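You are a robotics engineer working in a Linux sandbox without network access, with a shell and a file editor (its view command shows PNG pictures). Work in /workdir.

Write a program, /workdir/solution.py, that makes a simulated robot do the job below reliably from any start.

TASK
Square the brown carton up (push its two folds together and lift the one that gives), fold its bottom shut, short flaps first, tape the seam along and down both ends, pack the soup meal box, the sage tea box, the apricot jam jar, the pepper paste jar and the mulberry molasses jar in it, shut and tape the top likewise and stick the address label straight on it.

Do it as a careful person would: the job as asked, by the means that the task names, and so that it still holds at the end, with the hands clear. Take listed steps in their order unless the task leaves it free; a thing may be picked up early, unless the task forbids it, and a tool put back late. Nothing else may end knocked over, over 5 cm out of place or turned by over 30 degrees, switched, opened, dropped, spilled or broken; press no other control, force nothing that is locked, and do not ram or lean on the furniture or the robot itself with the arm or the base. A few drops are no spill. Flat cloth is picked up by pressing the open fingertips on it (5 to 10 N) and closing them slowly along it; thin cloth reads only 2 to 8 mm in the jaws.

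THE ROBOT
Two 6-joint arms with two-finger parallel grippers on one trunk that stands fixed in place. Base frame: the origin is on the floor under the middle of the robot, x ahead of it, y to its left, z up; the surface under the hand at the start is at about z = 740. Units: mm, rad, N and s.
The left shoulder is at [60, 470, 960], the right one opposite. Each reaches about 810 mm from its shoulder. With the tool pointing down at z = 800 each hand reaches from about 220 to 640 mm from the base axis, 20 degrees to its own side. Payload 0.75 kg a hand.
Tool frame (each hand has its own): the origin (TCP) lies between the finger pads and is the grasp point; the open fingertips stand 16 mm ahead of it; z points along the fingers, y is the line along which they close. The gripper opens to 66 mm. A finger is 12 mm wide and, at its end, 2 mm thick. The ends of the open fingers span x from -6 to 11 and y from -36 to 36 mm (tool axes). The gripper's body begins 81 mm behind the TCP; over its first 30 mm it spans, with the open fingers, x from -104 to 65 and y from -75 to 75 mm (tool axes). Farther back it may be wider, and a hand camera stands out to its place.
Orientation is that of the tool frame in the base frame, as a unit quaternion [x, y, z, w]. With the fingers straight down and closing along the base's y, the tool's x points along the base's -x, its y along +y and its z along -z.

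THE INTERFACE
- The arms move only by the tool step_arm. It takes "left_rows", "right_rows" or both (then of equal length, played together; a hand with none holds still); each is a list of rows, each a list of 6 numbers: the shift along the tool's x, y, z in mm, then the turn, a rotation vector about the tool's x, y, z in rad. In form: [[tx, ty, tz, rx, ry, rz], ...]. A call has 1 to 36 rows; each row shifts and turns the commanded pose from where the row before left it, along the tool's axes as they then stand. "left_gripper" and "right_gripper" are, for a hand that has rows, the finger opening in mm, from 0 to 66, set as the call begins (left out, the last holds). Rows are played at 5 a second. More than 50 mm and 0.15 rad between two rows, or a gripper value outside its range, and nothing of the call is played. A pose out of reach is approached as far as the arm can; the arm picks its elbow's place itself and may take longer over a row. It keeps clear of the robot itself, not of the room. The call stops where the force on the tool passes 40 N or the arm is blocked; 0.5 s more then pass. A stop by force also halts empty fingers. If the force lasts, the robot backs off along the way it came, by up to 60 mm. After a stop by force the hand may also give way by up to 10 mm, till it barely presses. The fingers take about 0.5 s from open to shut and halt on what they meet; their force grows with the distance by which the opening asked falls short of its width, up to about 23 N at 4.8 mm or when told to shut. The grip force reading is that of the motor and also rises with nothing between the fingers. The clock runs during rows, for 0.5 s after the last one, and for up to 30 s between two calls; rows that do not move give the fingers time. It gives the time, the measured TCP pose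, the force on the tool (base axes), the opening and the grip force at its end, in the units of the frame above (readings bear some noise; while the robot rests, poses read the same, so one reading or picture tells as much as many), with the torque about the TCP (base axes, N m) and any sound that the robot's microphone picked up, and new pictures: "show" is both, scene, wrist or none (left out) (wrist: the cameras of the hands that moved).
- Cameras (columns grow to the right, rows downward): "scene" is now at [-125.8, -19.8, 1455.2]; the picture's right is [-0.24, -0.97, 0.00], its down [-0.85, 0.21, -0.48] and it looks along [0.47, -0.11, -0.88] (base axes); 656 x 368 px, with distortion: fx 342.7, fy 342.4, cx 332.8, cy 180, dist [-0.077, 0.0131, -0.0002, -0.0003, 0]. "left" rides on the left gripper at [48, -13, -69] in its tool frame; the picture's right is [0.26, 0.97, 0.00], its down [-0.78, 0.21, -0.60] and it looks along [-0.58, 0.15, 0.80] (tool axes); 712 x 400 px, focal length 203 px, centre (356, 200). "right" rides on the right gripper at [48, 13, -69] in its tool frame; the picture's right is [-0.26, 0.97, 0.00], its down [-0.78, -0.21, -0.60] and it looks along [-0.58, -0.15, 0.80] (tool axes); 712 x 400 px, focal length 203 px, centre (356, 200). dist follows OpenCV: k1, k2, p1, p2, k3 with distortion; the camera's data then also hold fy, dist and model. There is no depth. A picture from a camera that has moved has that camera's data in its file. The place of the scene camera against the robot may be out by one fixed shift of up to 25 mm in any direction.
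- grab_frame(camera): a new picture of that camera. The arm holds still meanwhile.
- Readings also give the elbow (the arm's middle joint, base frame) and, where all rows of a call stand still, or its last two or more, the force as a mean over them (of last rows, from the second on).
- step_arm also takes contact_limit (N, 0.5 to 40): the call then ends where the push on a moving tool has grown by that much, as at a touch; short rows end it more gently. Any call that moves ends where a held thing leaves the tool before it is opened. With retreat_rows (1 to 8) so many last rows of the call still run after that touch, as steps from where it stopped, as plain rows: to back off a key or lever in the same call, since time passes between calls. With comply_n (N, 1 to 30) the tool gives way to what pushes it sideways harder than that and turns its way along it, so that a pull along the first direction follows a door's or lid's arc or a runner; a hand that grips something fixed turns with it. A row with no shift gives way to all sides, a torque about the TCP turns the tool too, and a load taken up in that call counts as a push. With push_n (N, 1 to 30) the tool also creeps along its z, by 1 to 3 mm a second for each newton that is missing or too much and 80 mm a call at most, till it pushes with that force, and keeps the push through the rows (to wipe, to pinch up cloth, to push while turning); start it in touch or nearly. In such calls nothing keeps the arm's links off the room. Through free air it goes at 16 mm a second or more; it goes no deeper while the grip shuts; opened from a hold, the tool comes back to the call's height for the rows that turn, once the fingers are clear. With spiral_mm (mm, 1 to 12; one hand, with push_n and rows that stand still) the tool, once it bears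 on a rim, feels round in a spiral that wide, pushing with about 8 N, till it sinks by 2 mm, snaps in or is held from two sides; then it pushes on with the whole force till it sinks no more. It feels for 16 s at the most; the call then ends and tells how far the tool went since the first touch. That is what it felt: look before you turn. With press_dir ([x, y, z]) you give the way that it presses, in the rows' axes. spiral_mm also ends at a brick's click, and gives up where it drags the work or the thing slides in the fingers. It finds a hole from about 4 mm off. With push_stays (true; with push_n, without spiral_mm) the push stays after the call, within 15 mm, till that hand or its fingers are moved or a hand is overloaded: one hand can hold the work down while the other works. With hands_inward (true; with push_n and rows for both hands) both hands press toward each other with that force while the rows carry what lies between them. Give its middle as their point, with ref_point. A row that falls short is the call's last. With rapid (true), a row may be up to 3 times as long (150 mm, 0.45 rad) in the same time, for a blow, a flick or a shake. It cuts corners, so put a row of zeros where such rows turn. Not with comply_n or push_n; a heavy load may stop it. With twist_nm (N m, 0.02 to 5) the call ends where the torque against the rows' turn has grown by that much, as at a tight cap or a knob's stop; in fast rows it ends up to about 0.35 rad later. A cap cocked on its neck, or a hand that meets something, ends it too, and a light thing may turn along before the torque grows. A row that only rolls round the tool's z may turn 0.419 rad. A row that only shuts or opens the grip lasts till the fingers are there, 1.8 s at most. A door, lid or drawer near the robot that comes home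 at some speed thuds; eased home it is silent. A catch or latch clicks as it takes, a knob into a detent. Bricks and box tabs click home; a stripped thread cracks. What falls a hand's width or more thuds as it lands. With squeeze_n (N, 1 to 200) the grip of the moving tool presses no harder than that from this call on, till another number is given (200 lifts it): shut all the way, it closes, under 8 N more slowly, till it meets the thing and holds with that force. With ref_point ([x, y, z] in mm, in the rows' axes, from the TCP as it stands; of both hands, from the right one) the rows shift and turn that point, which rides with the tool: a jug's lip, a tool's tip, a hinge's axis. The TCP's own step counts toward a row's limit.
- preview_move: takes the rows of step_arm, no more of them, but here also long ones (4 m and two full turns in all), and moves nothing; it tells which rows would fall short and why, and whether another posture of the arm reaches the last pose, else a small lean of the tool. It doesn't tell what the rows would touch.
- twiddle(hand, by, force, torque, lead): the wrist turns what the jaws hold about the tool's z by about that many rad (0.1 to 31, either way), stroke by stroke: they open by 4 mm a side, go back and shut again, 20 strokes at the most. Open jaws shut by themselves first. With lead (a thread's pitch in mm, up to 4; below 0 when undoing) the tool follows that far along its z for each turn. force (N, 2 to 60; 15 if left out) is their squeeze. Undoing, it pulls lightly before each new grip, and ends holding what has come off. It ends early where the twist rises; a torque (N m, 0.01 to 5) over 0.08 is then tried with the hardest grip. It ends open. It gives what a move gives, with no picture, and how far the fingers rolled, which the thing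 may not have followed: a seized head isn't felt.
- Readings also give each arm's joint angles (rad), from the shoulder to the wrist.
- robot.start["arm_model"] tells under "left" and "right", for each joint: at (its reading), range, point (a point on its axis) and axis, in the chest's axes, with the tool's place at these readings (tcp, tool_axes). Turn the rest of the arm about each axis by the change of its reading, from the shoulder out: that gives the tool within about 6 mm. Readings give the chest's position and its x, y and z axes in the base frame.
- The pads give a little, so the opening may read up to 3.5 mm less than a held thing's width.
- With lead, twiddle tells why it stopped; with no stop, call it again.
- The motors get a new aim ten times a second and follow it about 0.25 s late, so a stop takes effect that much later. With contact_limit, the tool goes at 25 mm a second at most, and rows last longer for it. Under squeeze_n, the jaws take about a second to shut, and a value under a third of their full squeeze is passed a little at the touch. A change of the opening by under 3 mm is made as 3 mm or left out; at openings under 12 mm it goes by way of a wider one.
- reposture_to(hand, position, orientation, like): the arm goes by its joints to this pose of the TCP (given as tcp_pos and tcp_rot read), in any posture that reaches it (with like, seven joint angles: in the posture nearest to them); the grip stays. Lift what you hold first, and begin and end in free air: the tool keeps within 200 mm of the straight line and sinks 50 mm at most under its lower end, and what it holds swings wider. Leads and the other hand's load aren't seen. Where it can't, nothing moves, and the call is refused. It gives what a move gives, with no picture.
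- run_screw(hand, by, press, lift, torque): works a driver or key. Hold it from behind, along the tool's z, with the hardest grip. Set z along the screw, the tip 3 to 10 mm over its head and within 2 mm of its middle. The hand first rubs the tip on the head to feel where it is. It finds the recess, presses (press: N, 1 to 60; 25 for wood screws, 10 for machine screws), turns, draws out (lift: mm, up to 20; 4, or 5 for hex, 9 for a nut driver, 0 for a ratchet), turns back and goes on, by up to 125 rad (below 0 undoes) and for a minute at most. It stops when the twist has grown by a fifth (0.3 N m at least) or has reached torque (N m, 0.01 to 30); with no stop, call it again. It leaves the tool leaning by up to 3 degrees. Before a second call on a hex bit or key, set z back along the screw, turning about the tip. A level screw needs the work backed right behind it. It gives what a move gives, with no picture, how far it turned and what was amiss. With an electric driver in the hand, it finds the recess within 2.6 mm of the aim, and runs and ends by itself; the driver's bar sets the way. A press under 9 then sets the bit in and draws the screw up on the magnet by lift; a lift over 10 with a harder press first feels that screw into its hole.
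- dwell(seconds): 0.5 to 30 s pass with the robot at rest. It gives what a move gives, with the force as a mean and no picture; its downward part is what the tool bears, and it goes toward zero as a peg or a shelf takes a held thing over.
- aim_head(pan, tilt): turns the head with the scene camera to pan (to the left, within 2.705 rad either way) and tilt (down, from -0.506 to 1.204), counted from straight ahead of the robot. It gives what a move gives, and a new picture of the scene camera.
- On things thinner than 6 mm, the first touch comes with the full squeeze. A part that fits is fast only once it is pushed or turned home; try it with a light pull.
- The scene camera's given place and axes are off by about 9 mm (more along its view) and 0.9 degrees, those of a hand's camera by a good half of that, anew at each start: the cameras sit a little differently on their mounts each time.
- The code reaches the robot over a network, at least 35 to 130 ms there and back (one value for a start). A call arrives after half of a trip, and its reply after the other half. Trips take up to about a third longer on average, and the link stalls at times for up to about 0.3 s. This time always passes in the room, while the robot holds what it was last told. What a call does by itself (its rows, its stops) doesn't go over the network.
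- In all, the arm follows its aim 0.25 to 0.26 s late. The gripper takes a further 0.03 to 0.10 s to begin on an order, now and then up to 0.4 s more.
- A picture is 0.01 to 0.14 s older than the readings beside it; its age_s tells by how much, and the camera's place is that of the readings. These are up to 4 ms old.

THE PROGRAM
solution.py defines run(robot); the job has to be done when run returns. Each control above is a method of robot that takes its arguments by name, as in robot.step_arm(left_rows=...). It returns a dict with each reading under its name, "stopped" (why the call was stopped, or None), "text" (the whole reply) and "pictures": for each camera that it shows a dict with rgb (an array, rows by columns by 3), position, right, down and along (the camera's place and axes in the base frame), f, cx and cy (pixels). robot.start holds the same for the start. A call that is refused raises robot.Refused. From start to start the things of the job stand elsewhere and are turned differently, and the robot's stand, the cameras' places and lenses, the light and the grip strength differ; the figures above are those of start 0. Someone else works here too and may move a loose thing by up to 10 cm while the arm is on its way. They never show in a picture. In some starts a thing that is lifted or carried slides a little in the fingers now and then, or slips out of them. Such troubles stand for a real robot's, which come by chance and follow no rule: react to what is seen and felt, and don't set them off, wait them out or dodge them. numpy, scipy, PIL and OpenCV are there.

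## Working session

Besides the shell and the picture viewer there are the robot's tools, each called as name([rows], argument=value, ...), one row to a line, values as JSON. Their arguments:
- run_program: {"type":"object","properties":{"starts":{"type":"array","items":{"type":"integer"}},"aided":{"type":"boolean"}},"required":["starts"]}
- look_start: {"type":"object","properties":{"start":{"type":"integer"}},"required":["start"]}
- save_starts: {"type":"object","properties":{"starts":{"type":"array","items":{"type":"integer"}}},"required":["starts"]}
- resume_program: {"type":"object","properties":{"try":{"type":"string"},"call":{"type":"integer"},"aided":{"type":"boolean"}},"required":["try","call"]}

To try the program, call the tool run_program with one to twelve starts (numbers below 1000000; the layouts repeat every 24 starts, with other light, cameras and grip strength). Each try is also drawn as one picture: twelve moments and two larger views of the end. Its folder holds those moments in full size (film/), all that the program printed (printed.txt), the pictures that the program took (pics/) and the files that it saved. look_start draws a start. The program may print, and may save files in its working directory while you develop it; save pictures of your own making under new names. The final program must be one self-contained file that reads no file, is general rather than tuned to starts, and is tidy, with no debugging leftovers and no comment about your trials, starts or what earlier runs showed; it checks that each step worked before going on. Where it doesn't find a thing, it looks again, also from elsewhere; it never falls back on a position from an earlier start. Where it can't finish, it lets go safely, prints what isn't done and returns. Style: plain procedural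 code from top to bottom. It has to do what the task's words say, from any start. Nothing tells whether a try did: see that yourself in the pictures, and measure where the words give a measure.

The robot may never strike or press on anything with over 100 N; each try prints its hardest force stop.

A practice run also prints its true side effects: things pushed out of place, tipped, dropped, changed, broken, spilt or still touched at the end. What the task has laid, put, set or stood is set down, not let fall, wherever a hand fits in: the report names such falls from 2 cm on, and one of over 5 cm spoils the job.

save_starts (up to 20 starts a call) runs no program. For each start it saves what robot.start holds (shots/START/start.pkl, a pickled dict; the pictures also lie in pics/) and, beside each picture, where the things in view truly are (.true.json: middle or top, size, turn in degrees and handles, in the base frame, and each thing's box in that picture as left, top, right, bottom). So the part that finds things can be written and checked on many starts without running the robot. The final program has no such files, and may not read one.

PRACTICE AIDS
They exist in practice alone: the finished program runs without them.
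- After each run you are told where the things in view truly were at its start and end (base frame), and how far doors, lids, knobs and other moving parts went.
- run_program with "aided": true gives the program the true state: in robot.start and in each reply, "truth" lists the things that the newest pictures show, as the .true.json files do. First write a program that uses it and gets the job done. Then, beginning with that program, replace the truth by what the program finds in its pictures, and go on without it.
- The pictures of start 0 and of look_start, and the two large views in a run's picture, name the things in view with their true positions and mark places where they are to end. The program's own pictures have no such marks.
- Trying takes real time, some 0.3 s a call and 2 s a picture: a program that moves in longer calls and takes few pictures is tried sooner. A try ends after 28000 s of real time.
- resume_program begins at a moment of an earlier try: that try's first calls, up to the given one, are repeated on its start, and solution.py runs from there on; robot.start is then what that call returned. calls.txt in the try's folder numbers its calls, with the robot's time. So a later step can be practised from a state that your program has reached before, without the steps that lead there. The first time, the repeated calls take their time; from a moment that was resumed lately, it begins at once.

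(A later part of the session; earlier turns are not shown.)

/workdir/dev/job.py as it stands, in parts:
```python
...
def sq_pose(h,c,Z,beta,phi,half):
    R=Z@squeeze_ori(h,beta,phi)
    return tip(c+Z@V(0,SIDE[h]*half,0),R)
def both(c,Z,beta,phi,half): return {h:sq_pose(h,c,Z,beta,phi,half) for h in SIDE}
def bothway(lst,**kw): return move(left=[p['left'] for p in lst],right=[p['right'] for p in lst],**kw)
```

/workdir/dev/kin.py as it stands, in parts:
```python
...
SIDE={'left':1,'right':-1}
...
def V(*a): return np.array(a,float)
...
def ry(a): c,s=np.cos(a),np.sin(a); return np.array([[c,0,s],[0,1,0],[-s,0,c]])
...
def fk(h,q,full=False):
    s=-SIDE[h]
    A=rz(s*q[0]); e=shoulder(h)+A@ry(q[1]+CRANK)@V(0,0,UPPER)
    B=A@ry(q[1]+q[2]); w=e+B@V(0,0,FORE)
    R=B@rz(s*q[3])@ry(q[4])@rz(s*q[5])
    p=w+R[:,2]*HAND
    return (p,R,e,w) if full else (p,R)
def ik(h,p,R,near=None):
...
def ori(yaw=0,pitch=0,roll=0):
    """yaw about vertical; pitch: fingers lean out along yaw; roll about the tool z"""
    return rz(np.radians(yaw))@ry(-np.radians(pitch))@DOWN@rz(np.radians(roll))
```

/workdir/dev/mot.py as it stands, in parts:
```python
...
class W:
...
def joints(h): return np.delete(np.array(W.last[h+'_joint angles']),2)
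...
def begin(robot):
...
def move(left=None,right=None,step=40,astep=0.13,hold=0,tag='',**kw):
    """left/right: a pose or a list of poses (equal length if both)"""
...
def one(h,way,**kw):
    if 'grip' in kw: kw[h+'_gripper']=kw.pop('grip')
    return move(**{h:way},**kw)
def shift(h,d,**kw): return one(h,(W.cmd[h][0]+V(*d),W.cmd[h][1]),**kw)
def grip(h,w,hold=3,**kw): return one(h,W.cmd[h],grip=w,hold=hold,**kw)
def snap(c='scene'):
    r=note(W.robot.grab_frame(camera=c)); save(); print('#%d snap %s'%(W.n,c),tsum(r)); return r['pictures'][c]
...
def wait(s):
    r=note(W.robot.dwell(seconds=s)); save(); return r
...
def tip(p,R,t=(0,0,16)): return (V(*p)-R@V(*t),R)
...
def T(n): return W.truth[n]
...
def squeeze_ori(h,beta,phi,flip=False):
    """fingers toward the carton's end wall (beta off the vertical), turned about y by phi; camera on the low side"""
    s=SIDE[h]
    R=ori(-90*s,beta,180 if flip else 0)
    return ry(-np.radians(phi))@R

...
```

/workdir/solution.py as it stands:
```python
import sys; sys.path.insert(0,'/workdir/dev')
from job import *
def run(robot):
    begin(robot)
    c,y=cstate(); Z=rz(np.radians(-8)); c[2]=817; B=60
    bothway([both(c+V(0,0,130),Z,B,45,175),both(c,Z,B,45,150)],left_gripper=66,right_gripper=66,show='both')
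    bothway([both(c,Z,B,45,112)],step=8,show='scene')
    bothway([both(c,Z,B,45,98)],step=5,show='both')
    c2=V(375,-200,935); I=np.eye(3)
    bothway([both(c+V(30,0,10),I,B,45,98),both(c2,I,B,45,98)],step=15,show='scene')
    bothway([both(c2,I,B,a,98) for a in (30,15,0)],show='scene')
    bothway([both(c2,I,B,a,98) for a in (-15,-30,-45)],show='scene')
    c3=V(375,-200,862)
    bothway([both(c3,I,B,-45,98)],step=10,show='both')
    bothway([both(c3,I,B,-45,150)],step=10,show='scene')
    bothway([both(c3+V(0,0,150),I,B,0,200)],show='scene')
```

resume_program(try="023_start0", call=42, aided=true)

```text
start 0: the program ran to its end; ended at 105 s after 9 calls; force stops 0; side effects: none; picture: runs/026_start0/film.png
truly, at the start (base frame, mm): brown carton middle [395.0, -225.0, 742.0], turned -90.0 degrees; soup meal box middle [424.0, 32.0, 754.0], turned -46.0 degrees; brown carton inside top [350.0, -225.0, 818.0], turned -90.0 degrees; sage tea box middle [385.0, 181.0, 753.0], turned 118.0 degrees; apricot jam jar middle [268.0, 204.0, 770.0], turned 156.0 degrees; pepper paste jar middle [531.0, 94.0, 770.0], turned 77.0 degrees; mulberry molasses jar middle [290.0, 120.0, 770.0], turned -90.0 degrees; address label middle [520.0, -15.0, 815.0], turned -90.0 degrees; brown carton left bottom flap middle [310.0, -190.0, 748.0], turned to 0.0 degrees (shut 90.0, open 0.0); brown carton left wall middle [395.0, -190.0, 748.0], turned to 2.0 degrees (shut 90.0, open 0.0); brown carton front bottom flap middle [306.0, -225.0, 742.0], turned to 0.0 degrees (shut 90.0, open 0.0); brown carton left top flap middle [480.0, -190.0, 748.0], turned to 0.0 degrees (shut 90.0, open 0.0); brown carton front top flap middle [484.0, -225.0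, 742.0], turned to 0.0 degrees (shut 90.0, open 0.0); label feeder middle [546.0, -15.0, 777.0], turned -90.0 degrees; brown carton back bottom flap middle [306.0, -375.0, 751.0], turned to 0.0 degrees (shut 90.0, open 0.0); brown carton back wall middle [395.0, -375.0, 751.0], turned to 178.0 degrees (shut 90.0, open 0.0)
truly, at the end (base frame, mm): brown carton middle [339.0, -187.0, 742.0], turned -98.0 degrees; soup meal box middle [447.0, 15.0, 754.0], turned -43.0 degrees; sage tea box middle [385.0, 181.0, 753.0], turned 118.0 degrees; apricot jam jar middle [268.0, 204.0, 770.0], turned 156.0 degrees; pepper paste jar middle [531.0, 94.0, 770.0], turned 77.0 degrees; mulberry molasses jar middle [291.0, 307.0, 770.0], turned -91.0 degrees; address label middle [520.0, -15.0, 815.0], turned -90.0 degrees; brown carton back top flap middle [421.0, -243.0, 890.0], turned to -0.8 degrees (shut 90.0, open 0.0); brown carton back wall middle [333.0, -230.0, 889.0], turned to 106.9 degrees (shut 90.0, open 0.0); brown carton right top flap middle [404.0, -331.0, 815.0], turned to 0.8 degrees (shut 90.0, open 0.0); brown carton left wall middle [352.0, -98.0, 816.0], turned to 73.1 degrees (shut 90.0, open 0.0); brown carton left top flap middle [436.0, -111.0, 816.0], turned to 0.9 degrees (shut 90.0, open 0.0); brown carton back bottom flap middle [245.0, -217.0, 889.0], turned to 0.0 degrees (shut 90.0, open 0.0); brown carton left bottom flap middle [268.0, -86.0, 816.0], turned to 0.0 degrees (shut 90.0, open 0.0); label feeder middle [546.0, -15.0, 777.0], turned -90.0 degrees; brown carton right bottom flap middle [235.0, -307.0, 815.0], turned to 0.0 degrees (shut 90.0, open 0.0)
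truly, parts that move: brown carton left bottom flap turns from 90 (shut) to 0 (open) degrees: 0 at the start, 0 to 0 on the way, 0 at the end; brown carton left wall turns from 90 (shut) to 0 (open) degrees: 2 at the start, 2 to 131.8 on the way, 73.1 at the end; brown carton front bottom flap turns from 90 (shut) to 0 (open) degrees: 0 at the start, 0 to 1.3 on the way, 1.3 at the end; brown carton left top flap turns from 90 (shut) to 0 (open) degrees: 0 at the start, 0 to 3.9 on the way, 0.9 at the end; brown carton front top flap turns from 90 (shut) to 0 (open) degrees: 0 at the start, 0 to 0 on the way, 0 at the end; brown carton back bottom flap turns from 90 (shut) to 0 (open) degrees: 0 at the start, 0 to 0 on the way, 0 at the end; brown carton back wall turns from 90 (shut) to 0 (open) degrees: 178 at the start, 48.2 to 178 on the way, 106.9 at the end; brown carton right wall turns from 90 (shut) to 0 (open) degrees: 92.4 at the start, 73.1 to 131.8 on the way, 73.1 at the end
resumed from /workdir/runs/023_start0/st/0042.pkl
   !! reach left -0.05
   !! reach right -0.07
#43  l [349  -5 944] e[ -4  40 122] [ 0 13  9] F[-3  5  1] w66 r [ 314 -375  956] e[  7  -5 134] [-3  8  0] F[2 0 2] w66 right hand out of reach, approached as far as the arm can: row 16 (row 16: joint 6 at its end (1 is at the shoulder); short by 6.0 mm and 0.052 rad) C[339, -187, 742] y-98 t0 backwall=106 leftwall=73 rightwall=73
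#44  l [353 -40 944] e[  5  43 121] [ 0 12  9] F[-4  7  1] w66 r [ 319 -340  954] e[  7  -8 131] [-2  8 -1] F[ 3 -1  0] w66 C[339, -187, 742] y-98 t0 backwall=106 leftwall=73 rightwall=73
#45  l [355 -54 944] e[ 10  43 121] [ 1 12  9] F[-3  6  0] w66 r [ 321 -326  953] e[  7  -8 131] [-2  8 -1] F[-1 -1  2] w66 C[339, -187, 742] y-98 t0 backwall=106 frontB=1 leftwall=73 rightwall=73
#46  l [ 396  -46 1038] e[27 42 98] [ 2 13  6] F[ 0  0 -4] w66 r [ 391 -317 1054] e[ 22  -5 113] [-2  9 -1] F[ 0 -1 -4] w66 C[339, -187, 742] y-98 t0 backwall=106 leftwall=73 rightwall=73
   !! reach right -0.02
#47  l [ 402  -44 1054] e[ 26  45 111] [ 1 12  6] F[-7  6 -2] w66 r [ 397 -316 1060] e[ 22  -5 117] [-2  8 -1] F[-5  0 -2] w66 C[339, -187, 742] y-98 t0 backwall=106 leftwall=73 rightwall=73
#48  l [ 407  -44 1052] e[ 26  44 111] [ 1 12  6] F[-8  7 -2] w66 r [ 402 -317 1058] e[ 22  -5 117] [-3  8 -1] F[-6  0 -1] w66 C[339, -187, 742] y-98 t0 backwall=106 leftwall=73 rightwall=73
#49  l [398 -43 987] e[ 18  45 119] [ 0 12  7] F[2 0 3] w66 r [ 395 -317  991] e[ 14  -5 123] [-3  8 -1] F[1 1 3] w66 C[339, -187, 742] y-98 t0 backwall=106 leftwall=73
#50  l [389   4 973] e[  9  41 106] [ 1 13  6] F[ 8 -6 -3] w66 r [ 391 -368  988] e[ 10  -4 121] [-2  9 -1] F[-5  2  0] w66 C[339, -187, 742] y-98 t0 backwall=106 leftwall=73
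#51  l [ 411   57 1120] e[ 36  43 100] [ 1 15  6] F[-1  0 -3] w66 r [ 410 -413 1135] e[ 35   1 115] [-2 10  0] F[ 0  0 -2] w66 C[339, -187, 742] y-98 t0 backwall=106 leftwall=73
```

```bash
cd /workdir; cat > tmp/a.py <<'E'
import sys; sys.path.insert(0,'/workdir/dev')
from mot import *
np.set_printoptions(precision=2)
for h in SIDE:
  for B in (45,60,75,90):
    for flip in (False,True):
      print(h,B,flip)
      for a in (90,45,0,-45,-90):
        R=squeeze_ori(h,B,a,flip); p,_=tip(V(375,-200+110*SIDE[h],900),R)
        q=ik(h,p,R); 
        if q is None: print('  ',a,None); continue
        q2=ik(h,p,R,near=q*V(1,1,1,0,-1,0)+V(0,0,0,q[3]-np.sign(q[3])*np.pi,0,q[5]-np.sign(q[5])*np.pi))
        print('  ',a,q,q2[3:])
E
python3 tmp/a.py | awk 'NR<=200' | grep -A5 -E "60|90 (T|F)" | grep -v "^--" | head -70
```

```text
left 60 False
   90 [ 1.06  0.74  1.76 -3.12  0.93  1.56] [ 0.02 -0.93 -1.58]
   45 [1.   0.6  1.7  2.68 0.39 2.65] [-0.46 -0.39 -0.5 ]
   0 [ 0.87  0.66  1.45  1.41  0.6  -1.77] [-1.73 -0.6   1.37]
   -45 [ 0.76  0.88  1.13  1.37  1.09 -1.04] [-1.77 -1.09  2.1 ]
   -90 [ 0.72  1.12  0.92  1.66  1.39 -0.48] [-1.48 -1.39  2.66]
left 60 True
   90 [ 1.06  0.74  1.76 -3.12  0.93 -1.58] [ 0.02 -0.93  1.56]
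   45 [ 1.    0.6   1.7   2.68  0.39 -0.5 ] [-0.46 -0.39  2.65]
   0 [0.87 0.66 1.45 1.41 0.6  1.37] [-1.73 -0.6  -1.77]
   -45 [0.76 0.88 1.13 1.37 1.09 2.1 ] [-1.77 -1.09 -1.04]
   -90 [0.72 1.12 0.92 1.66 1.39 2.66] [-1.48 -1.39 -0.48]
left 90 False
   90 [0.83 0.83 1.56 2.24 1.04 2.14] [-0.9  -1.04 -1.01]
   45 [0.83 0.83 1.56 2.24 1.04 2.92] [-0.9  -1.04 -0.22]
   0 [ 0.83  0.83  1.56  2.24  1.04 -2.58] [-0.9  -1.04  0.56]
   -45 [ 0.83  0.83  1.56  2.24  1.04 -1.79] [-0.9  -1.04  1.35]
   -90 [ 0.83  0.83  1.56  2.24  1.04 -1.01] [-0.9  -1.04  2.14]
left 90 True
   90 [ 0.83  0.83  1.56  2.24  1.04 -1.01] [-0.9  -1.04  2.14]
   45 [ 0.83  0.83  1.56  2.24  1.04 -0.22] [-0.9  -1.04  2.92]
   0 [0.83 0.83 1.56 2.24 1.04 0.56] [-0.9  -1.04 -2.58]
   -45 [0.83 0.83 1.56 2.24 1.04 1.35] [-0.9  -1.04 -1.79]
   -90 [0.83 0.83 1.56 2.24 1.04 2.14] [-0.9  -1.04 -1.01]
right 60 False
   90 [-0.13  0.47  2.61  1.97  1.55  1.63] [-1.18 -1.55 -1.51]
   45 [-0.11  0.17  2.52  1.65  1.13  2.77] [-1.49 -1.13 -0.37]
   0 [-0.08  0.22  2.23  1.16  1.23 -2.4 ] [-1.98 -1.23  0.74]
   -45 [-0.07  0.48  1.93  1.    1.58 -1.64] [-2.14 -1.58  1.5 ]
   -90 [-0.06  0.74  1.77  1.08  1.9  -1.02] [-2.06 -1.9   2.12]
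right 60 True
   90 [-0.13  0.47  2.61  1.97  1.55 -1.51] [-1.18 -1.55  1.63]
   45 [-0.11  0.17  2.52  1.65  1.13 -0.37] [-1.49 -1.13  2.77]
   0 [-0.08  0.22  2.23  1.16  1.23  0.74] [-1.98 -1.23 -2.4 ]
   -45 [-0.07  0.48  1.93  1.    1.58  1.5 ] [-2.14 -1.58 -1.64]
   -90 [-0.06  0.74  1.77  1.08  1.9   2.12] [-2.06 -1.9  -1.02]
right 90 False
   90 [-0.18  0.57  2.21  1.41  1.63  1.93] [-1.73 -1.63 -1.21]
   45 [-0.18  0.57  2.21  1.41  1.63  2.72] [-1.73 -1.63 -0.42]
   0 [-0.18  0.57  2.21  1.41  1.63 -2.78] [-1.73 -1.63  0.36]
   -45 [-0.18  0.57  2.21  1.41  1.63 -2.  ] [-1.73 -1.63  1.15]
   -90 [-0.18  0.57  2.21  1.41  1.63 -1.21] [-1.73 -1.63  1.93]
right 90 True
   90 [-0.18  0.57  2.21  1.41  1.63 -1.21] [-1.73 -1.63  1.93]
   45 [-0.18  0.57  2.21  1.41  1.63 -0.42] [-1.73 -1.63  2.72]
   0 [-0.18  0.57  2.21  1.41  1.63  0.36] [-1.73 -1.63 -2.78]
   -45 [-0.18  0.57  2.21  1.41  1.63  1.15] [-1.73 -1.63 -2.  ]
   -90 [-0.18  0.57  2.21  1.41  1.63  1.93] [-1.73 -1.63 -1.21]
```

```bash
cd /workdir; cat >> dev/mot.py <<'E'
def jpath(h,P,n=24):
    """poses on the way to P with the wrist turned joint by joint and the TCP on a straight line"""
    a=W.cmd[h]; q0=ik(h,*a,near=joints(h)); q1=ik(h,*P)
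    out=[]
    for t in np.linspace(0,1,n+1)[1:]:
        p,R=fk(h,q0+(q1-q0)*t); out.append((p,R))
    out[-1]=P
    return out
E
python3 - <<'E'
import re
s=open('/workdir/dev/job.py').read()
s=s.replace("R=Z@squeeze_ori(h,beta,phi)","R=Z@squeeze_ori(h,beta,phi,True)")
open('/workdir/dev/job.py','w').write(s)
s=open('/workdir/solution.py').read()
s=s.replace("""    bothway([both(c+V(0,0,130),Z,B,45,175),both(c,Z,B,45,150)],left_gripper=66,right_gripper=66,show='both')
""","""    P=both(c+V(0,0,150),Z,B,45,185)
    move(left=jpath('left',P['left']),right=jpath('right',P['right']),left_gripper=66,right_gripper=66,show='scene')
    bothway([both(c,Z,B,45,150)],show='both')
""")
open('/workdir/solution.py','w').write(s)
E
```

```text
(no output)
```

resume_program(try="023_start0", call=42, aided=true)

```text
start 0: the program ran to its end; ended at 108 s after 10 calls; force stops 0; side effects: none; picture: runs/027_start0/film.png
truly, at the start (base frame, mm): brown carton middle [395.0, -225.0, 742.0], turned -90.0 degrees; soup meal box middle [424.0, 32.0, 754.0], turned -46.0 degrees; brown carton inside top [350.0, -225.0, 818.0], turned -90.0 degrees; sage tea box middle [385.0, 181.0, 753.0], turned 118.0 degrees; apricot jam jar middle [268.0, 204.0, 770.0], turned 156.0 degrees; pepper paste jar middle [531.0, 94.0, 770.0], turned 77.0 degrees; mulberry molasses jar middle [290.0, 120.0, 770.0], turned -90.0 degrees; address label middle [520.0, -15.0, 815.0], turned -90.0 degrees; brown carton left bottom flap middle [310.0, -190.0, 748.0], turned to 0.0 degrees (shut 90.0, open 0.0); brown carton left wall middle [395.0, -190.0, 748.0], turned to 2.0 degrees (shut 90.0, open 0.0); brown carton front bottom flap middle [306.0, -225.0, 742.0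], turned to 0.0 degrees (shut 90.0, open 0.0); brown carton left top flap middle [480.0, -190.0, 748.0], turned to 0.0 degrees (shut 90.0, open 0.0); brown carton front top flap middle [484.0, -225.0, 742.0], turned to 0.0 degrees (shut 90.0, open 0.0); label feeder middle [546.0, -15.0, 777.0], turned -90.0 degrees; brown carton back bottom flap middle [306.0, -375.0, 751.0], turned to 0.0 degrees (shut 90.0, open 0.0); brown carton back wall middle [395.0, -375.0, 751.0], turned to 178.0 degrees (shut 90.0, open 0.0)
truly, at the end (base frame, mm): brown carton middle [337.0, -97.0, 742.0], turned -88.0 degrees; soup meal box middle [445.0, 56.0, 754.0], turned -67.0 degrees; brown carton inside top [292.0, -99.0, 818.0], turned -88.0 degrees; sage tea box middle [385.0, 181.0, 753.0], turned 118.0 degrees; apricot jam jar middle [268.0, 204.0, 770.0], turned 156.0 degrees; pepper paste jar middle [531.0, 94.0, 770.0], turned 77.0 degrees; mulberry molasses jar middle [291.0, 307.0, 770.0], turned -91.0 degrees; address label middle [520.0, -15.0, 815.0], turned -90.0 degrees; brown carton left wall middle [334.0, -40.0, 798.0], turned to 44.6 degrees (shut 90.0, open 0.0); brown carton left top flap middle [419.0, -36.0, 797.0], turned to 1.2 degrees (shut 90.0, open 0.0); brown carton left bottom flap middle [249.0, -43.0, 798.0], turned to 0.0 degrees (shut 90.0, open 0.0); brown carton back wall middle [341.0, -204.0, 851.0], turned to 135.4 degrees (shut 90.0, open 0.0); brown carton right wall middle [344.0, -262.0, 795.0], turned to 44.6 degrees (shut 90.0, open 0.0); brown carton back top flap middle [430.0, -200.0, 850.0], turned to 0.9 degrees (shut 90.0, open 0.0); brown carton right top flap middle [428.0, -258.0, 795.0], turned to 0.8 degrees (shut 90.0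, open 0.0); brown carton right bottom flap middle [259.0, -266.0, 795.0], turned to 0.0 degrees (shut 90.0, open 0.0)
truly, parts that move: brown carton left bottom flap turns from 90 (shut) to 0 (open) degrees: 0 at the start, 0 to 0 on the way, 0 at the end; brown carton left wall turns from 90 (shut) to 0 (open) degrees: 2 at the start, 2 to 73.1 on the way, 44.6 at the end; brown carton front bottom flap turns from 90 (shut) to 0 (open) degrees: 0 at the start, 0 to 1.3 on the way, 1.2 at the end; brown carton left top flap turns from 90 (shut) to 0 (open) degrees: 0 at the start, 0 to 1.2 on the way, 1.2 at the end; brown carton front top flap turns from 90 (shut) to 0 (open) degrees: 0 at the start, 0 to 0.3 on the way, 0.3 at the end; brown carton back bottom flap turns from 90 (shut) to 0 (open) degrees: 0 at the start, 0 to 0 on the way, 0 at the end; brown carton back wall turns from 90 (shut) to 0 (open) degrees: 178 at the start, 106.9 to 178 on the way, 135.4 at the end; brown carton back top flap turns from 90 (shut) to 0 (open) degrees: -0.8 at the start, -0.8 to 0.9 on the way, 0.9 at the end
resumed from /workdir/runs/023_start0/st/0042.pkl
#43  l [360  -4 973] e[3 7 0] [1 0 1] F[-2  6  1] w66 r [ 305 -399  972] e[3 5 0] [1 0 0] F[ 4 -2 -2] w66 C[339, -187, 742] y-98 t0 backwall=106 leftwall=73 rightwall=73
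#44  l [355 -39 823] e[2 6 0] [1 0 1] F[-3  5  4] w66 r [ 306 -363  828] e[-1  7  5] [1 0 0] F[-2  0  3] w66 C[339, -187, 742] y-98 t0 backwall=106 frontB=1 leftwall=73 rightwall=73
#45  l [354 -74 824] e[ 7 10  2] [1 0 1] F[-3  7  2] w66 r [ 316 -329  826] e[4 3 3] [ 1  0 -1] F[ 0 -2  0] w66 C[352, -197, 768] y-91 t14 backwall=114 frontB=1 leftwall=65 rightwall=65
#46  l [352 -89 824] e[6 8 2] [1 0 1] F[-3  8  4] w66 r [ 318 -315  826] e[4 3 3] [ 1  0 -1] F[-2 -3  2] w66 C[364, -193, 789] y-84 t25 backwall=132 frontB=1 leftwall=47 rightwall=47
#47  l [368 -84 926] e[ -1   4 -14] [2 1 0] F[ 0 -2 -4] w66 r [ 369 -309  937] e[ 0  3 -3] [ 1  1 -1] F[ 0 -2 -4] w66 C[369, -168, 790] y-80 t26 backwall=128 leftwall=51 rightwall=51
#48  l [375 -83 944] e[0 5 2] [0 0 0] F[-6  8  0] w66 r [ 376 -310  945] e[0 2 2] [ 1  0 -1] F[-5  0  0] w66 C[352, -150, 742] y-91 t0 backwall=115 leftT=1 leftwall=64 rightwall=64
#49  l [379 -86 940] e[-1  2 -1] [ 1 -1  0] F[-8  9  2] w66 r [ 383 -309  943] e[2 3 2] [1 0 0] F[-6  1  1] w66 C[352, -150, 742] y-91 t0 backwall=115 leftT=1 leftwall=64 rightwall=64
#50  l [382 -86 873] e[1 2 5] [ 0 -1  0] F[0 0 1] w66 r [ 384 -310  871] e[4 2 3] [ 1  0 -1] F[-1 -2  4] w66 C[336, -98, 742] y-87 t0 backwall=144 leftT=1 leftwall=35 rightwall=35
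#51  l [382 -33 858] e[ 1  3 -9] [1 1 0] F[ 7 -6 -4] w66 r [ 381 -357  870] e[0 7 2] [1 0 0] F[-5  1  3] w66 C[337, -97, 742] y-88 t0 backwall=135 leftT=1 leftwall=44 rightwall=44
#52  l [ 380   19 1016] e[ 5  6 -4] [0 1 1] F[ 6 -5 -1] w66 r [ 378 -411 1018] e[ 3  3 -2] [1 1 0] F[ 6 -1  0] w66 C[337, -97, 742] y-88 t0 backwall=135 leftT=1 leftwall=44 rightwall=44
```

```bash
cd /workdir; cat > tmp/a.py <<'E'
import sys; sys.path.insert(0,'/workdir/dev')
from mot import *
np.set_printoptions(precision=2)
for psi in (0,25,45):
  for roll in (90,-90):
    print(psi,roll, ori(psi,90,roll)[:,0])
    for a,H in ((0,V(320,-200,890)),(45,V(380,-200,980)),(100,V(440,-200,995))):
        R=ry(np.radians(a))@ori(psi,90,roll); p=H+ry(np.radians(a))@V(-35,0,0)
        print('   ',a,ik('right',p,R))
E
python3 tmp/a.py
```

```text
0 90 [-0.  1. -0.]
    0 [ 1.48  0.55  2.38 -1.66  1.55 -1.78]
    45 [ 1.05 -0.08  2.06 -0.88  0.93  3.09]
    100 [0.57 0.52 0.92 0.1  1.84 2.16]
0 -90 [-0. -1. -0.]
    0 [ 1.48  0.55  2.38 -1.66  1.55  1.36]
    45 [ 1.05 -0.08  2.06 -0.88  0.93 -0.06]
    100 [ 0.57  0.52  0.92  0.1   1.84 -0.98]
25 90 [-0.42  0.91 -0.  ]
    0 [ 1.34  0.52  2.66 -2.24  1.59 -1.54]
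    45 [ 0.84 -0.26  2.29 -0.66  0.32  2.78]
    100 [0.42 0.34 1.28 0.47 1.5  2.  ]
25 -90 [ 0.42 -0.91 -0.  ]
    0 [ 1.34  0.52  2.66 -2.24  1.59  1.6 ]
    45 [ 0.84 -0.26  2.29 -0.66  0.32 -0.37]
    100 [ 0.42  0.34  1.28  0.47  1.5  -1.14]
45 90 [-0.71  0.71 -0.  ]
    0 [ 0.99  0.55  2.77 -2.93  1.75 -1.53]
    45 [ 0.58 -0.26  2.4   1.6   0.32  0.39]
    100 [0.3  0.27 1.52 0.82 1.33 1.75]
45 -90 [ 0.71 -0.71 -0.  ]
    0 [ 0.99  0.55  2.77 -2.93  1.75  1.61]
    45 [ 0.58 -0.26  2.4   1.6   0.32 -2.75]
    100 [ 0.3   0.27  1.52  0.82  1.33 -1.39]
```

```bash
cd /workdir; cat > solution.py <<'E'
import sys; sys.path.insert(0,'/workdir/dev')
from job import *
def run(robot):
    begin(robot)
    H=V(*T('brown carton back bottom flap')['pivot']); Z=rz(np.radians(-8)); H=H+Z@V(0,15,0)
    def at(H,Z,a,back=35): 
        R=Z@ry(np.radians(a))@ori(10,90,-90); return H-R[:,2]*back,R
    shift('right',[0,-30,80])
    one('right',jpath('right',at(H+V(0,0,60),Z,25,130)),grip=66,show='scene')
    one('right',at(H,Z,25,115),show='both')
    one('right',at(H,Z,25,35),step=15,show='both')
    grip('right',0,hold=4,show='both')
    I=np.eye(3)
    one('right',[at(H+V(20,0,40),Z,35),at(V(350,-200,980),I,55)],step=15,show='scene')
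    one('right',[at(V(400,-190,1000),I,80),at(V(435,-190,985),I,100)],step=15,show='scene')
    one('right',[at(V(435,-190,940),I,100)],step=10,show='scene')
    one('right',[at(V(435,-190,912),I,90)],step=6,show='scene')
    grip('right',66,show='both')
    shift('right',[0,-40,80],show='scene')
    shift('right',[-60,-200,0],show='scene')
E
```

```text
(no output)
```

resume_program(try="023_start0", call=42, aided=true)

```text
start 0: the program ran to its end; ended at 110 s after 12 calls; force stops 0; side effects: none; picture: runs/028_start0/film.png
truly, at the start (base frame, mm): brown carton middle [395.0, -225.0, 742.0], turned -90.0 degrees; soup meal box middle [424.0, 32.0, 754.0], turned -46.0 degrees; brown carton inside top [350.0, -225.0, 818.0], turned -90.0 degrees; sage tea box middle [385.0, 181.0, 753.0], turned 118.0 degrees; apricot jam jar middle [268.0, 204.0, 770.0], turned 156.0 degrees; pepper paste jar middle [531.0, 94.0, 770.0], turned 77.0 degrees; mulberry molasses jar middle [290.0, 120.0, 770.0], turned -90.0 degrees; address label middle [520.0, -15.0, 815.0], turned -90.0 degrees; brown carton left bottom flap middle [310.0, -190.0, 748.0], turned to 0.0 degrees (shut 90.0, open 0.0); brown carton left wall middle [395.0, -190.0, 748.0], turned to 2.0 degrees (shut 90.0, open 0.0); brown carton front bottom flap middle [306.0, -225.0, 742.0], turned to 0.0 degrees (shut 90.0, open 0.0); brown carton left top flap middle [480.0, -190.0, 748.0], turned to 0.0 degrees (shut 90.0, open 0.0); brown carton front top flap middle [484.0, -225.0, 742.0], turned to 0.0 degrees (shut 90.0, open 0.0); label feeder middle [546.0, -15.0, 777.0], turned -90.0 degrees; brown carton back bottom flap middle [306.0, -375.0, 751.0], turned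 to 0.0 degrees (shut 90.0, open 0.0); brown carton back wall middle [395.0, -375.0, 751.0], turned to 178.0 degrees (shut 90.0, open 0.0)
truly, at the end (base frame, mm): brown carton middle [290.0, -158.0, 866.0], turned -92.0 degrees; soup meal box middle [447.0, 15.0, 754.0], turned -43.0 degrees; brown carton inside top [367.0, -161.0, 911.0], turned -92.0 degrees; sage tea box middle [385.0, 181.0, 753.0], turned 118.0 degrees; apricot jam jar middle [268.0, 204.0, 770.0], turned 156.0 degrees; pepper paste jar middle [531.0, 94.0, 770.0], turned 77.0 degrees; mulberry molasses jar middle [291.0, 307.0, 770.0], turned -91.0 degrees; address label middle [520.0, -15.0, 815.0], turned -90.0 degrees; brown carton right bottom flap middle [356.0, -299.0, 951.0], turned to 0.0 degrees (shut 90.0, open 0.0); brown carton left wall middle [366.0, -76.0, 866.0], turned to 69.1 degrees (shut 90.0, open 0.0); brown carton left bottom flap middle [366.0, -76.0, 951.0], turned to 0.0 degrees (shut 90.0, open 0.0); brown carton left top flap middle [366.0, -76.0, 782.0], turned to 0.8 degrees (shut 90.0, open 0.0); brown carton right wall middle [356.0, -299.0, 866.0], turned to 69.1 degrees (shut 90.0, open 0.0); brown carton back bottom flap middle [433.0, -217.0, 955.0], turned to -1.8 degrees (shut 90.0, open 0.0); brown carton front bottom flap middle [291.0, -158.0, 955.0], turned to 1.1 degrees (shut 90.0, open 0.0); brown carton front top flap middle [291.0, -158.0, 778.0], turned to 1.5 degrees (shut 90.0, open 0.0)
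truly, parts that move: brown carton left bottom flap turns from 90 (shut) to 0 (open) degrees: 0 at the start, 0 to 0 on the way, 0 at the end; brown carton left wall turns from 90 (shut) to 0 (open) degrees: 2 at the start, 2 to 73.1 on the way, 69.1 at the end; brown carton front bottom flap turns from 90 (shut) to 0 (open) degrees: 0 at the start, 0 to 1.3 on the way, 1.1 at the end; brown carton left top flap turns from 90 (shut) to 0 (open) degrees: 0 at the start, 0 to 0.9 on the way, 0.8 at the end; brown carton front top flap turns from 90 (shut) to 0 (open) degrees: 0 at the start, 0 to 1.5 on the way, 1.5 at the end; brown carton back bottom flap turns from 90 (shut) to 0 (open) degrees: 0 at the start, -15.7 to 3.6 on the way, -1.8 at the end; brown carton back wall turns from 90 (shut) to 0 (open) degrees: 178 at the start, 106.9 to 178 on the way, 110.9 at the end; brown carton back top flap turns from 90 (shut) to 0 (open) degrees: -0.8 at the start, -0.8 to -0.8 on the way, -0.8 at the end
resumed from /workdir/runs/023_start0/st/0042.pkl
#43  r [ 356 -338 1029] e[ 0  3 -4] [1 1 0] F[ 0  0 -3] w66 
#44  r [ 171 -210 1006] e[4 4 2] [ 1  0 -1] F[0 1 2] w66 C[339, -187, 742] y-98 t0 backwall=106 frontB=1 leftwall=73 rightwall=73
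#45  r [ 182 -209  943] e[1 4 6] [1 0 0] F[-1  0  2] w66 C[339, -187, 742] y-98 t0 backwall=106 frontB=1 leftwall=73 rightwall=73
#46  r [ 256 -205  910] e[3 5 6] [1 0 0] F[-1  1  2] w66 C[344, -189, 742] y-96 t0 backwall=107 frontB=1 leftwall=72 rightwall=72
#47  r [ 257 -206  909] e[3 4 5] [ 0 -1  0] F[-2 -1  2] w4 C[348, -180, 745] y-99 t3 backB=-15 backwall=113 frontB=1 leftwall=66 rightwall=66
#48  r [ 330 -207 1004] e[ 0 -1 -5] [0 0 0] F[ 0  0 -4] w2 C[291, -160, 831] y-91 t47 backB=-6 backwall=115 frontB=1 leftwall=64 rightwall=64
#49  r [ 442 -198 1019] e[ 1 -2  0] [ 0  0 -1] F[-8 -4 -4] w2 C[287, -160, 928] y-91 t94 backB=-4 backwall=110 frontB=1 leftwall=69 rightwall=69
#50  r [ 445 -196  980] e[4 0 6] [ 0  0 -1] F[1 1 1] w2 C[291, -157, 887] y-91 t94 backB=-4 backwall=110 frontB=1 leftwall=69 rightwall=69
#51  r [ 447 -198  967] e[12 -2 20] [ 2 -2 -1] F[ 4  0 16] w3 C[301, -159, 875] y-92 t94 backB=3 backwall=110 frontB=1 leftwall=69 rightwall=69
#52  r [ 447 -198  967] e[12 -2 21] [ 2 -2 -1] F[-2 -1  1] w66 C[290, -158, 866] y-92 t90 backB=-1 backwall=110 frontB=1 leftwall=69 rightwall=69
#53  r [ 435 -232 1018] e[ 0  4 -8] [0 2 0] F[ 0  1 -3] w66 C[290, -158, 866] y-92 t90 backB=-1 backwall=110 frontB=1 leftwall=69 rightwall=69
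#54  r [ 378 -432 1026] e[3 4 0] [1 0 0] F[5 0 2] w66 C[290, -158, 866] y-92 t90 backB=-1 frontB=1 frontT=1 leftwall=69 rightwall=69
```

```bash
cd /workdir; ./m 028 3 0.9 045s 045r 047s 048s 049s 054s
```

```text
(no output)
```

View /workdir/tmp/m.png

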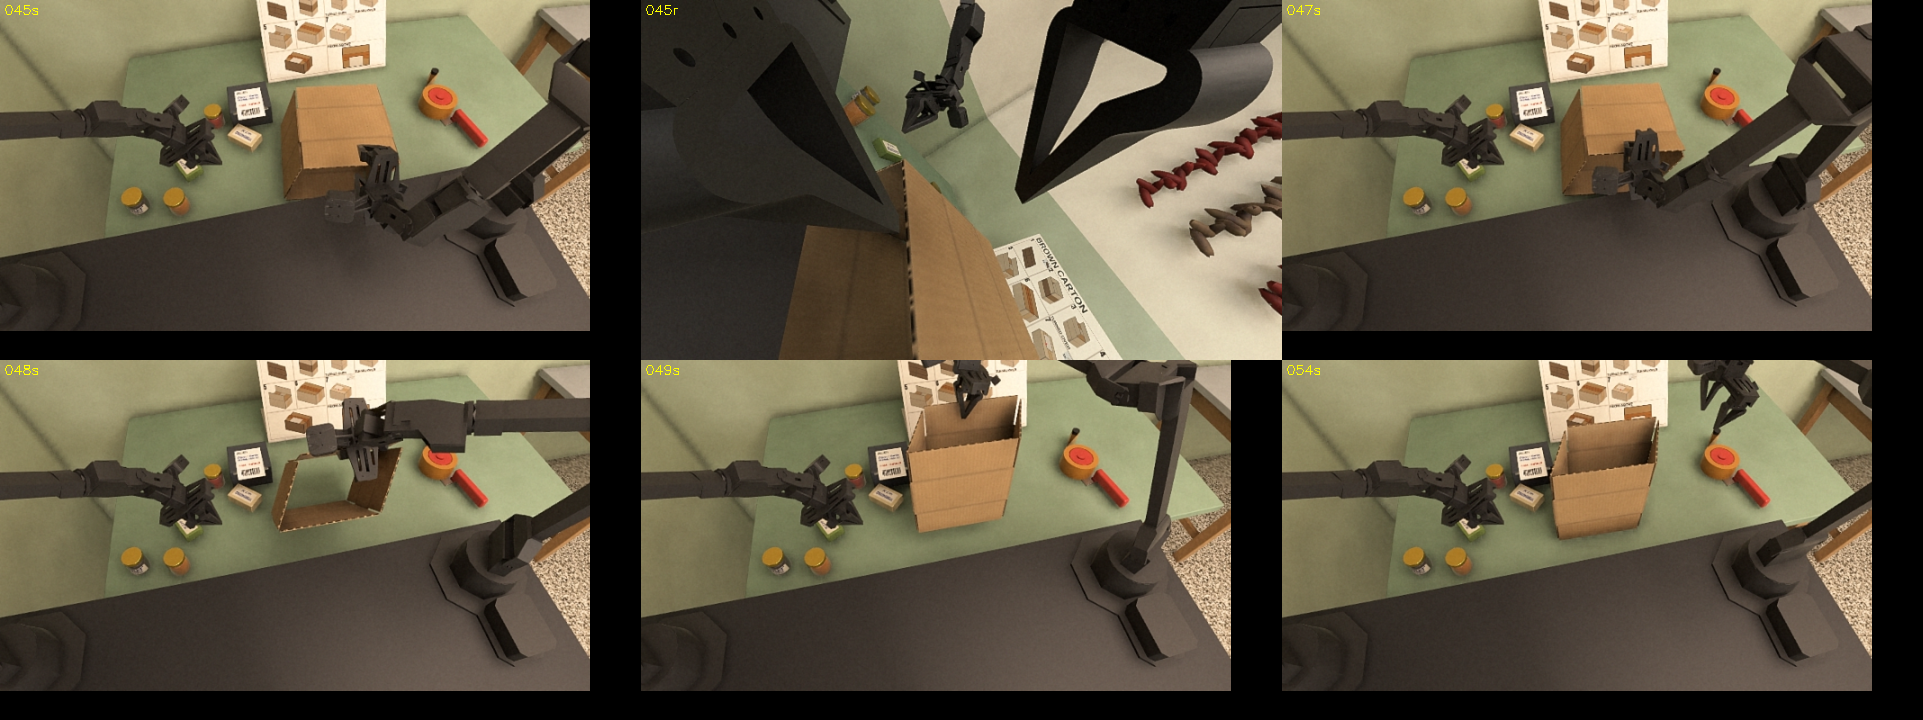

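```bash
cd /workdir; cat > solution.py <<'E'
import sys; sys.path.insert(0,'/workdir/dev')
from job import *
def run(robot):
    begin(robot)
    Hs={h:V(*T('brown carton %s bottom flap'%h)['pivot']) for h in SIDE}; print(Hs)
    def at(h,a,r=60,pitch=45,out=0):
        s=SIDE[h]; t=np.radians(a)
        return tip(Hs[h]+V(0,-s*r*np.sin(t)+s*out,r*np.cos(t)+3*np.sin(t)),ori(-90*s,pitch,180))
    def two(lst,**kw): return move(left=[at('left',*a) for a in lst],right=[at('right',*a) for a in lst],**kw)
    move(left=jpath('left',at('left',0,110,45,70)),right=jpath('right',at('right',0,110,45,70)),left_gripper=0,right_gripper=0)
    two([(0,62,45,25)],show='scene')
    two([(a,62,45,4) for a in (0,15,30)],step=8,show='scene')
    two([(a,58,45,2) for a in (45,60)],step=8,show='scene')
    two([(a,55,40,0) for a in (75,90,95)],step=8,show='both')
    two([(a,55,40,0) for a in (75,50,25)]+[(0,62,45,25)],step=10,show='scene')
    wait(5); snap()
    two([(25,58,45),(50,55,40),(75,50,35),(95,40,30),(115,35,25)],step=8,show='scene')
    two([(95,40,30),(75,50,35),(50,55,40),(20,58,45)],step=8,show='scene')
    wait(5); snap()
E
```

```text
(no output)
```

resume_program(try="028_start0", call=54, aided=true)

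```text
start 0: the program ran to its end; ended at 150 s after 13 calls; force stops 0; side effects: pc carton right bottom is still touched; pc carton front bottom is still touched; picture: runs/029_start0/film.png
truly, at the start (base frame, mm): brown carton middle [395.0, -225.0, 742.0], turned -90.0 degrees; soup meal box middle [424.0, 32.0, 754.0], turned -46.0 degrees; brown carton inside top [350.0, -225.0, 818.0], turned -90.0 degrees; sage tea box middle [385.0, 181.0, 753.0], turned 118.0 degrees; apricot jam jar middle [268.0, 204.0, 770.0], turned 156.0 degrees; pepper paste jar middle [531.0, 94.0, 770.0], turned 77.0 degrees; mulberry molasses jar middle [290.0, 120.0, 770.0], turned -90.0 degrees; address label middle [520.0, -15.0, 815.0], turned -90.0 degrees; brown carton left bottom flap middle [310.0, -190.0, 748.0], turned to 0.0 degrees (shut 90.0, open 0.0); brown carton left wall middle [395.0, -190.0, 748.0], turned to 2.0 degrees (shut 90.0, open 0.0); brown carton front bottom flap middle [306.0, -225.0, 742.0], turned to 0.0 degrees (shut 90.0, open 0.0); brown carton left top flap middle [480.0, -190.0, 748.0], turned to 0.0 degrees (shut 90.0, open 0.0); brown carton front top flap middle [484.0, -225.0, 742.0], turned to 0.0 degrees (shut 90.0, open 0.0); label feeder middle [546.0, -15.0, 777.0], turned -90.0 degrees; brown carton back bottom flap middle [306.0, -375.0, 751.0], turned to 0.0 degrees (shut 90.0, open 0.0); brown carton back wall middle [395.0, -375.0, 751.0], turned to 178.0 degrees (shut 90.0, open 0.0)
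truly, at the end (base frame, mm): brown carton middle [273.0, -227.0, 876.0], turned -35.0 degrees; soup meal box middle [447.0, 15.0, 754.0], turned -43.0 degrees; brown carton inside top [315.0, -158.0, 914.0], turned -35.0 degrees; sage tea box middle [385.0, 181.0, 753.0], turned 118.0 degrees; apricot jam jar middle [268.0, 204.0, 770.0], turned 156.0 degrees; pepper paste jar middle [531.0, 94.0, 770.0], turned 77.0 degrees; mulberry molasses jar middle [291.0, 307.0, 770.0], turned -91.0 degrees; address label middle [520.0, -15.0, 815.0], turned -90.0 degrees; brown carton right bottom flap middle [432.0, -256.0, 975.0], turned to 1.2 degrees (shut 90.0, open 0.0); brown carton back bottom flap middle [415.0, -169.0, 966.0], turned to -0.8 degrees (shut 90.0, open 0.0); brown carton front bottom flap middle [268.0, -216.0, 964.0], turned to -1.2 degrees (shut 90.0, open 0.0); brown carton right wall middle [437.0, -268.0, 891.0], turned to 51.0 degrees (shut 90.0, open 0.0); brown carton left bottom flap middle [251.0, -130.0, 947.0], turned to 1.1 degrees (shut 90.0, open 0.0); brown carton back wall middle [420.0, -182.0, 878.0], turned to 129.0 degrees (shut 90.0, open 0.0); brown carton left wall middle [256.0, -141.0, 863.0], turned to 51.0 degrees (shut 90.0, open 0.0); brown carton right top flap middle [442.0, -279.0, 807.0], turned to 0.8 degrees (shut 90.0, open 0.0)
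truly, parts that move: brown carton left bottom flap turns from 90 (shut) to 0 (open) degrees: 0 at the start, 0 to 2.8 on the way, 1.1 at the end; brown carton left wall turns from 90 (shut) to 0 (open) degrees: 2 at the start, 2 to 73.1 on the way, 51 at the end; brown carton front bottom flap turns from 90 (shut) to 0 (open) degrees: 0 at the start, -2.5 to 1.3 on the way, -1.2 at the end; brown carton left top flap turns from 90 (shut) to 0 (open) degrees: 0 at the start, 0 to 0.9 on the way, 0.7 at the end; brown carton front top flap turns from 90 (shut) to 0 (open) degrees: 0 at the start, 0 to 1.5 on the way, 1.5 at the end; brown carton back bottom flap turns from 90 (shut) to 0 (open) degrees: 0 at the start, -15.7 to 3.6 on the way, -0.8 at the end; brown carton back wall turns from 90 (shut) to 0 (open) degrees: 178 at the start, 106.9 to 178 on the way, 129 at the end; brown carton back top flap turns from 90 (shut) to 0 (open) degrees: -0.8 at the start, -0.8 to -0.8 on the way, -0.8 at the end
resumed from /workdir/runs/028_start0/st/0054.pkl
{'left': array([366., -76., 913.]), 'right': array([ 356., -299.,  913.])}
#55  l [355  22 992] e[-1  5 -1] [0 0 0] F[-4  6 -2] w0 r [ 358 -391 1026] e[2 1 0] [1 0 0] F[ 6 -1  1] w0 
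#56  l [ 366   11 1035] e[0 5 1] [0 0 0] F[-6  6 -2] w0 r [ 359 -378 1035] e[3 3 0] [1 0 0] F[4 0 1] w0 
#57  l [368 -34 988] e[2 6 2] [1 0 0] F[-5  6 -2] w0 r [ 357 -335  991] e[1 0 4] [ 1 -1  0] F[ 1 -1  3] w0 C[290, -158, 866] y-92 t90 backB=-1 backwall=110 frontB=1 leftwall=69 rightwall=69
#58  l [373 -83 980] e[7 9 0] [1 0 1] F[-6 10 -1] w0 r [ 358 -284  983] e[ 2 -1  4] [ 1 -1  0] F[-1 -2  1] w0 C[300, -170, 866] y-62 t90 backB=-1 backwall=133 leftB=2 leftwall=46 rightB=3 rightwall=46
#59  l [ 376 -103  957] e[10 10  1] [1 0 1] F[-6 11 -1] w0 r [ 363 -262  965] e[7 0 9] [ 1 -1 -1] F[ 1 -3  6] w0 C[295, -164, 866] y-52 t90 backB=-1 backwall=146 frontB=-1 leftB=2 leftwall=33 rightB=2 rightwall=33
#60  l [ 374 -115  930] e[8 6 6] [0 0 1] F[0 2 3] w0 r [ 367 -254  939] e[11  0 15] [ 2 -2 -2] F[ 2 -3 11] w0 C[300, -156, 866] y-52 t90 backB=-3 backwall=154 frontB=-2 leftB=1 leftwall=25 rightB=5 rightwall=25
#61  l [368 -37 978] e[ 2  2 -8] [1 0 0] F[ 6 -8 -1] w0 r [ 359 -334  986] e[3 1 0] [1 0 0] F[6 0 0] w0 C[283, -207, 866] y-48 t90 backB=-3 backwall=124 frontB=-1 leftB=1 leftwall=55 rightB=1 rightwall=55
#63 snap scene C[283, -207, 866] y-48 t90 backB=-3 backwall=124 frontB=-1 leftB=1 leftwall=55 rightB=1 rightwall=55
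#64  l [372 -96 916] e[6 5 0] [1 0 1] F[-7 15 -1] w0 r [ 360 -266  927] e[ 4  9 12] [ 2 -1 -1] F[-2 -1  9] w0 C[276, -179, 866] y-41 t90 backwall=139 frontB=-1 leftB=1 leftwall=40 rightB=1 rightwall=40
#65  l [368 -85 968] e[  2  -1 -11] [1 1 0] F[  6 -10   0] w0 r [ 359 -287  979] e[3 3 0] [0 0 0] F[6 0 0] w0 C[274, -227, 876] y-34 t95 backwall=129 frontB=-1 leftB=1 leftwall=50 rightB=1 rightwall=50
#67 snap scene C[273, -227, 876] y-35 t94 backwall=129 frontB=-1 leftB=1 leftwall=51 rightB=1 rightwall=51
```

```bash
cd /workdir; ./m 029 3 0.9 057s 058s 060s
```

```text
(no output)
```

View /workdir/tmp/m.png

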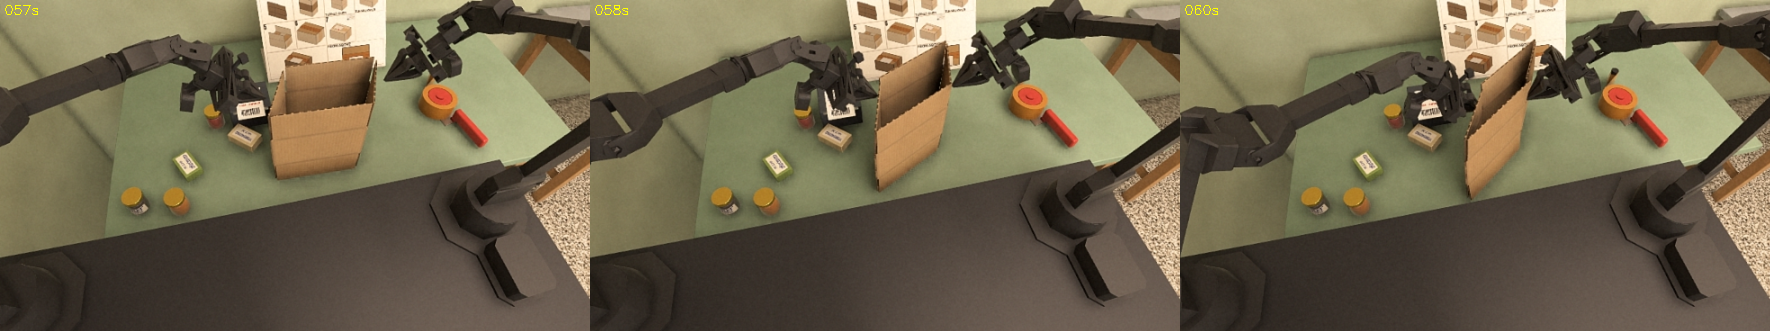

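```bash
cd /workdir; cat > solution.py <<'E'
import sys; sys.path.insert(0,'/workdir/dev')
from job import *
def run(robot):
    begin(robot)
    one('right',(W.cmd['right'][0]+V(0,20,-14),ori(10,90,-90).copy().T.T if 0 else ry(np.radians(95))@ori(10,90,-90)),step=5,show='scene')
    t=T('brown carton back bottom flap'); B=V(*t['pivot']); print(B,t['axis'])
    H=B+V(-73,110,-4); print(H,T('brown carton left bottom flap')['pivot'])
    def at(a,r=60,pitch=45,out=0,dx=25):
        t=np.radians(a)
        return tip(H+V(dx,-r*np.sin(t)+out,r*np.cos(t)+3*np.sin(t)),ori(-90,pitch,180))
    def L(lst,**kw): return one('left',[at(*a) for a in lst],**kw)
    one('left',jpath('left',at(0,110,45,80)),grip=0)
    L([(0,62,45,40)],show='scene')
    for a in (0,15,30,45): L([(a,62,45,0)],step=6,show='scene')
    L([(a,58,45,0) for a in (60,75)],step=8,show='scene')
    L([(a,55,40,0) for a in (90,97)],step=8,show='both')
    L([(a,55,40,0) for a in (75,50,25)]+[(0,62,45,25)],step=10,show='scene')
    wait(5); snap()
E
```

```text
(no output)
```

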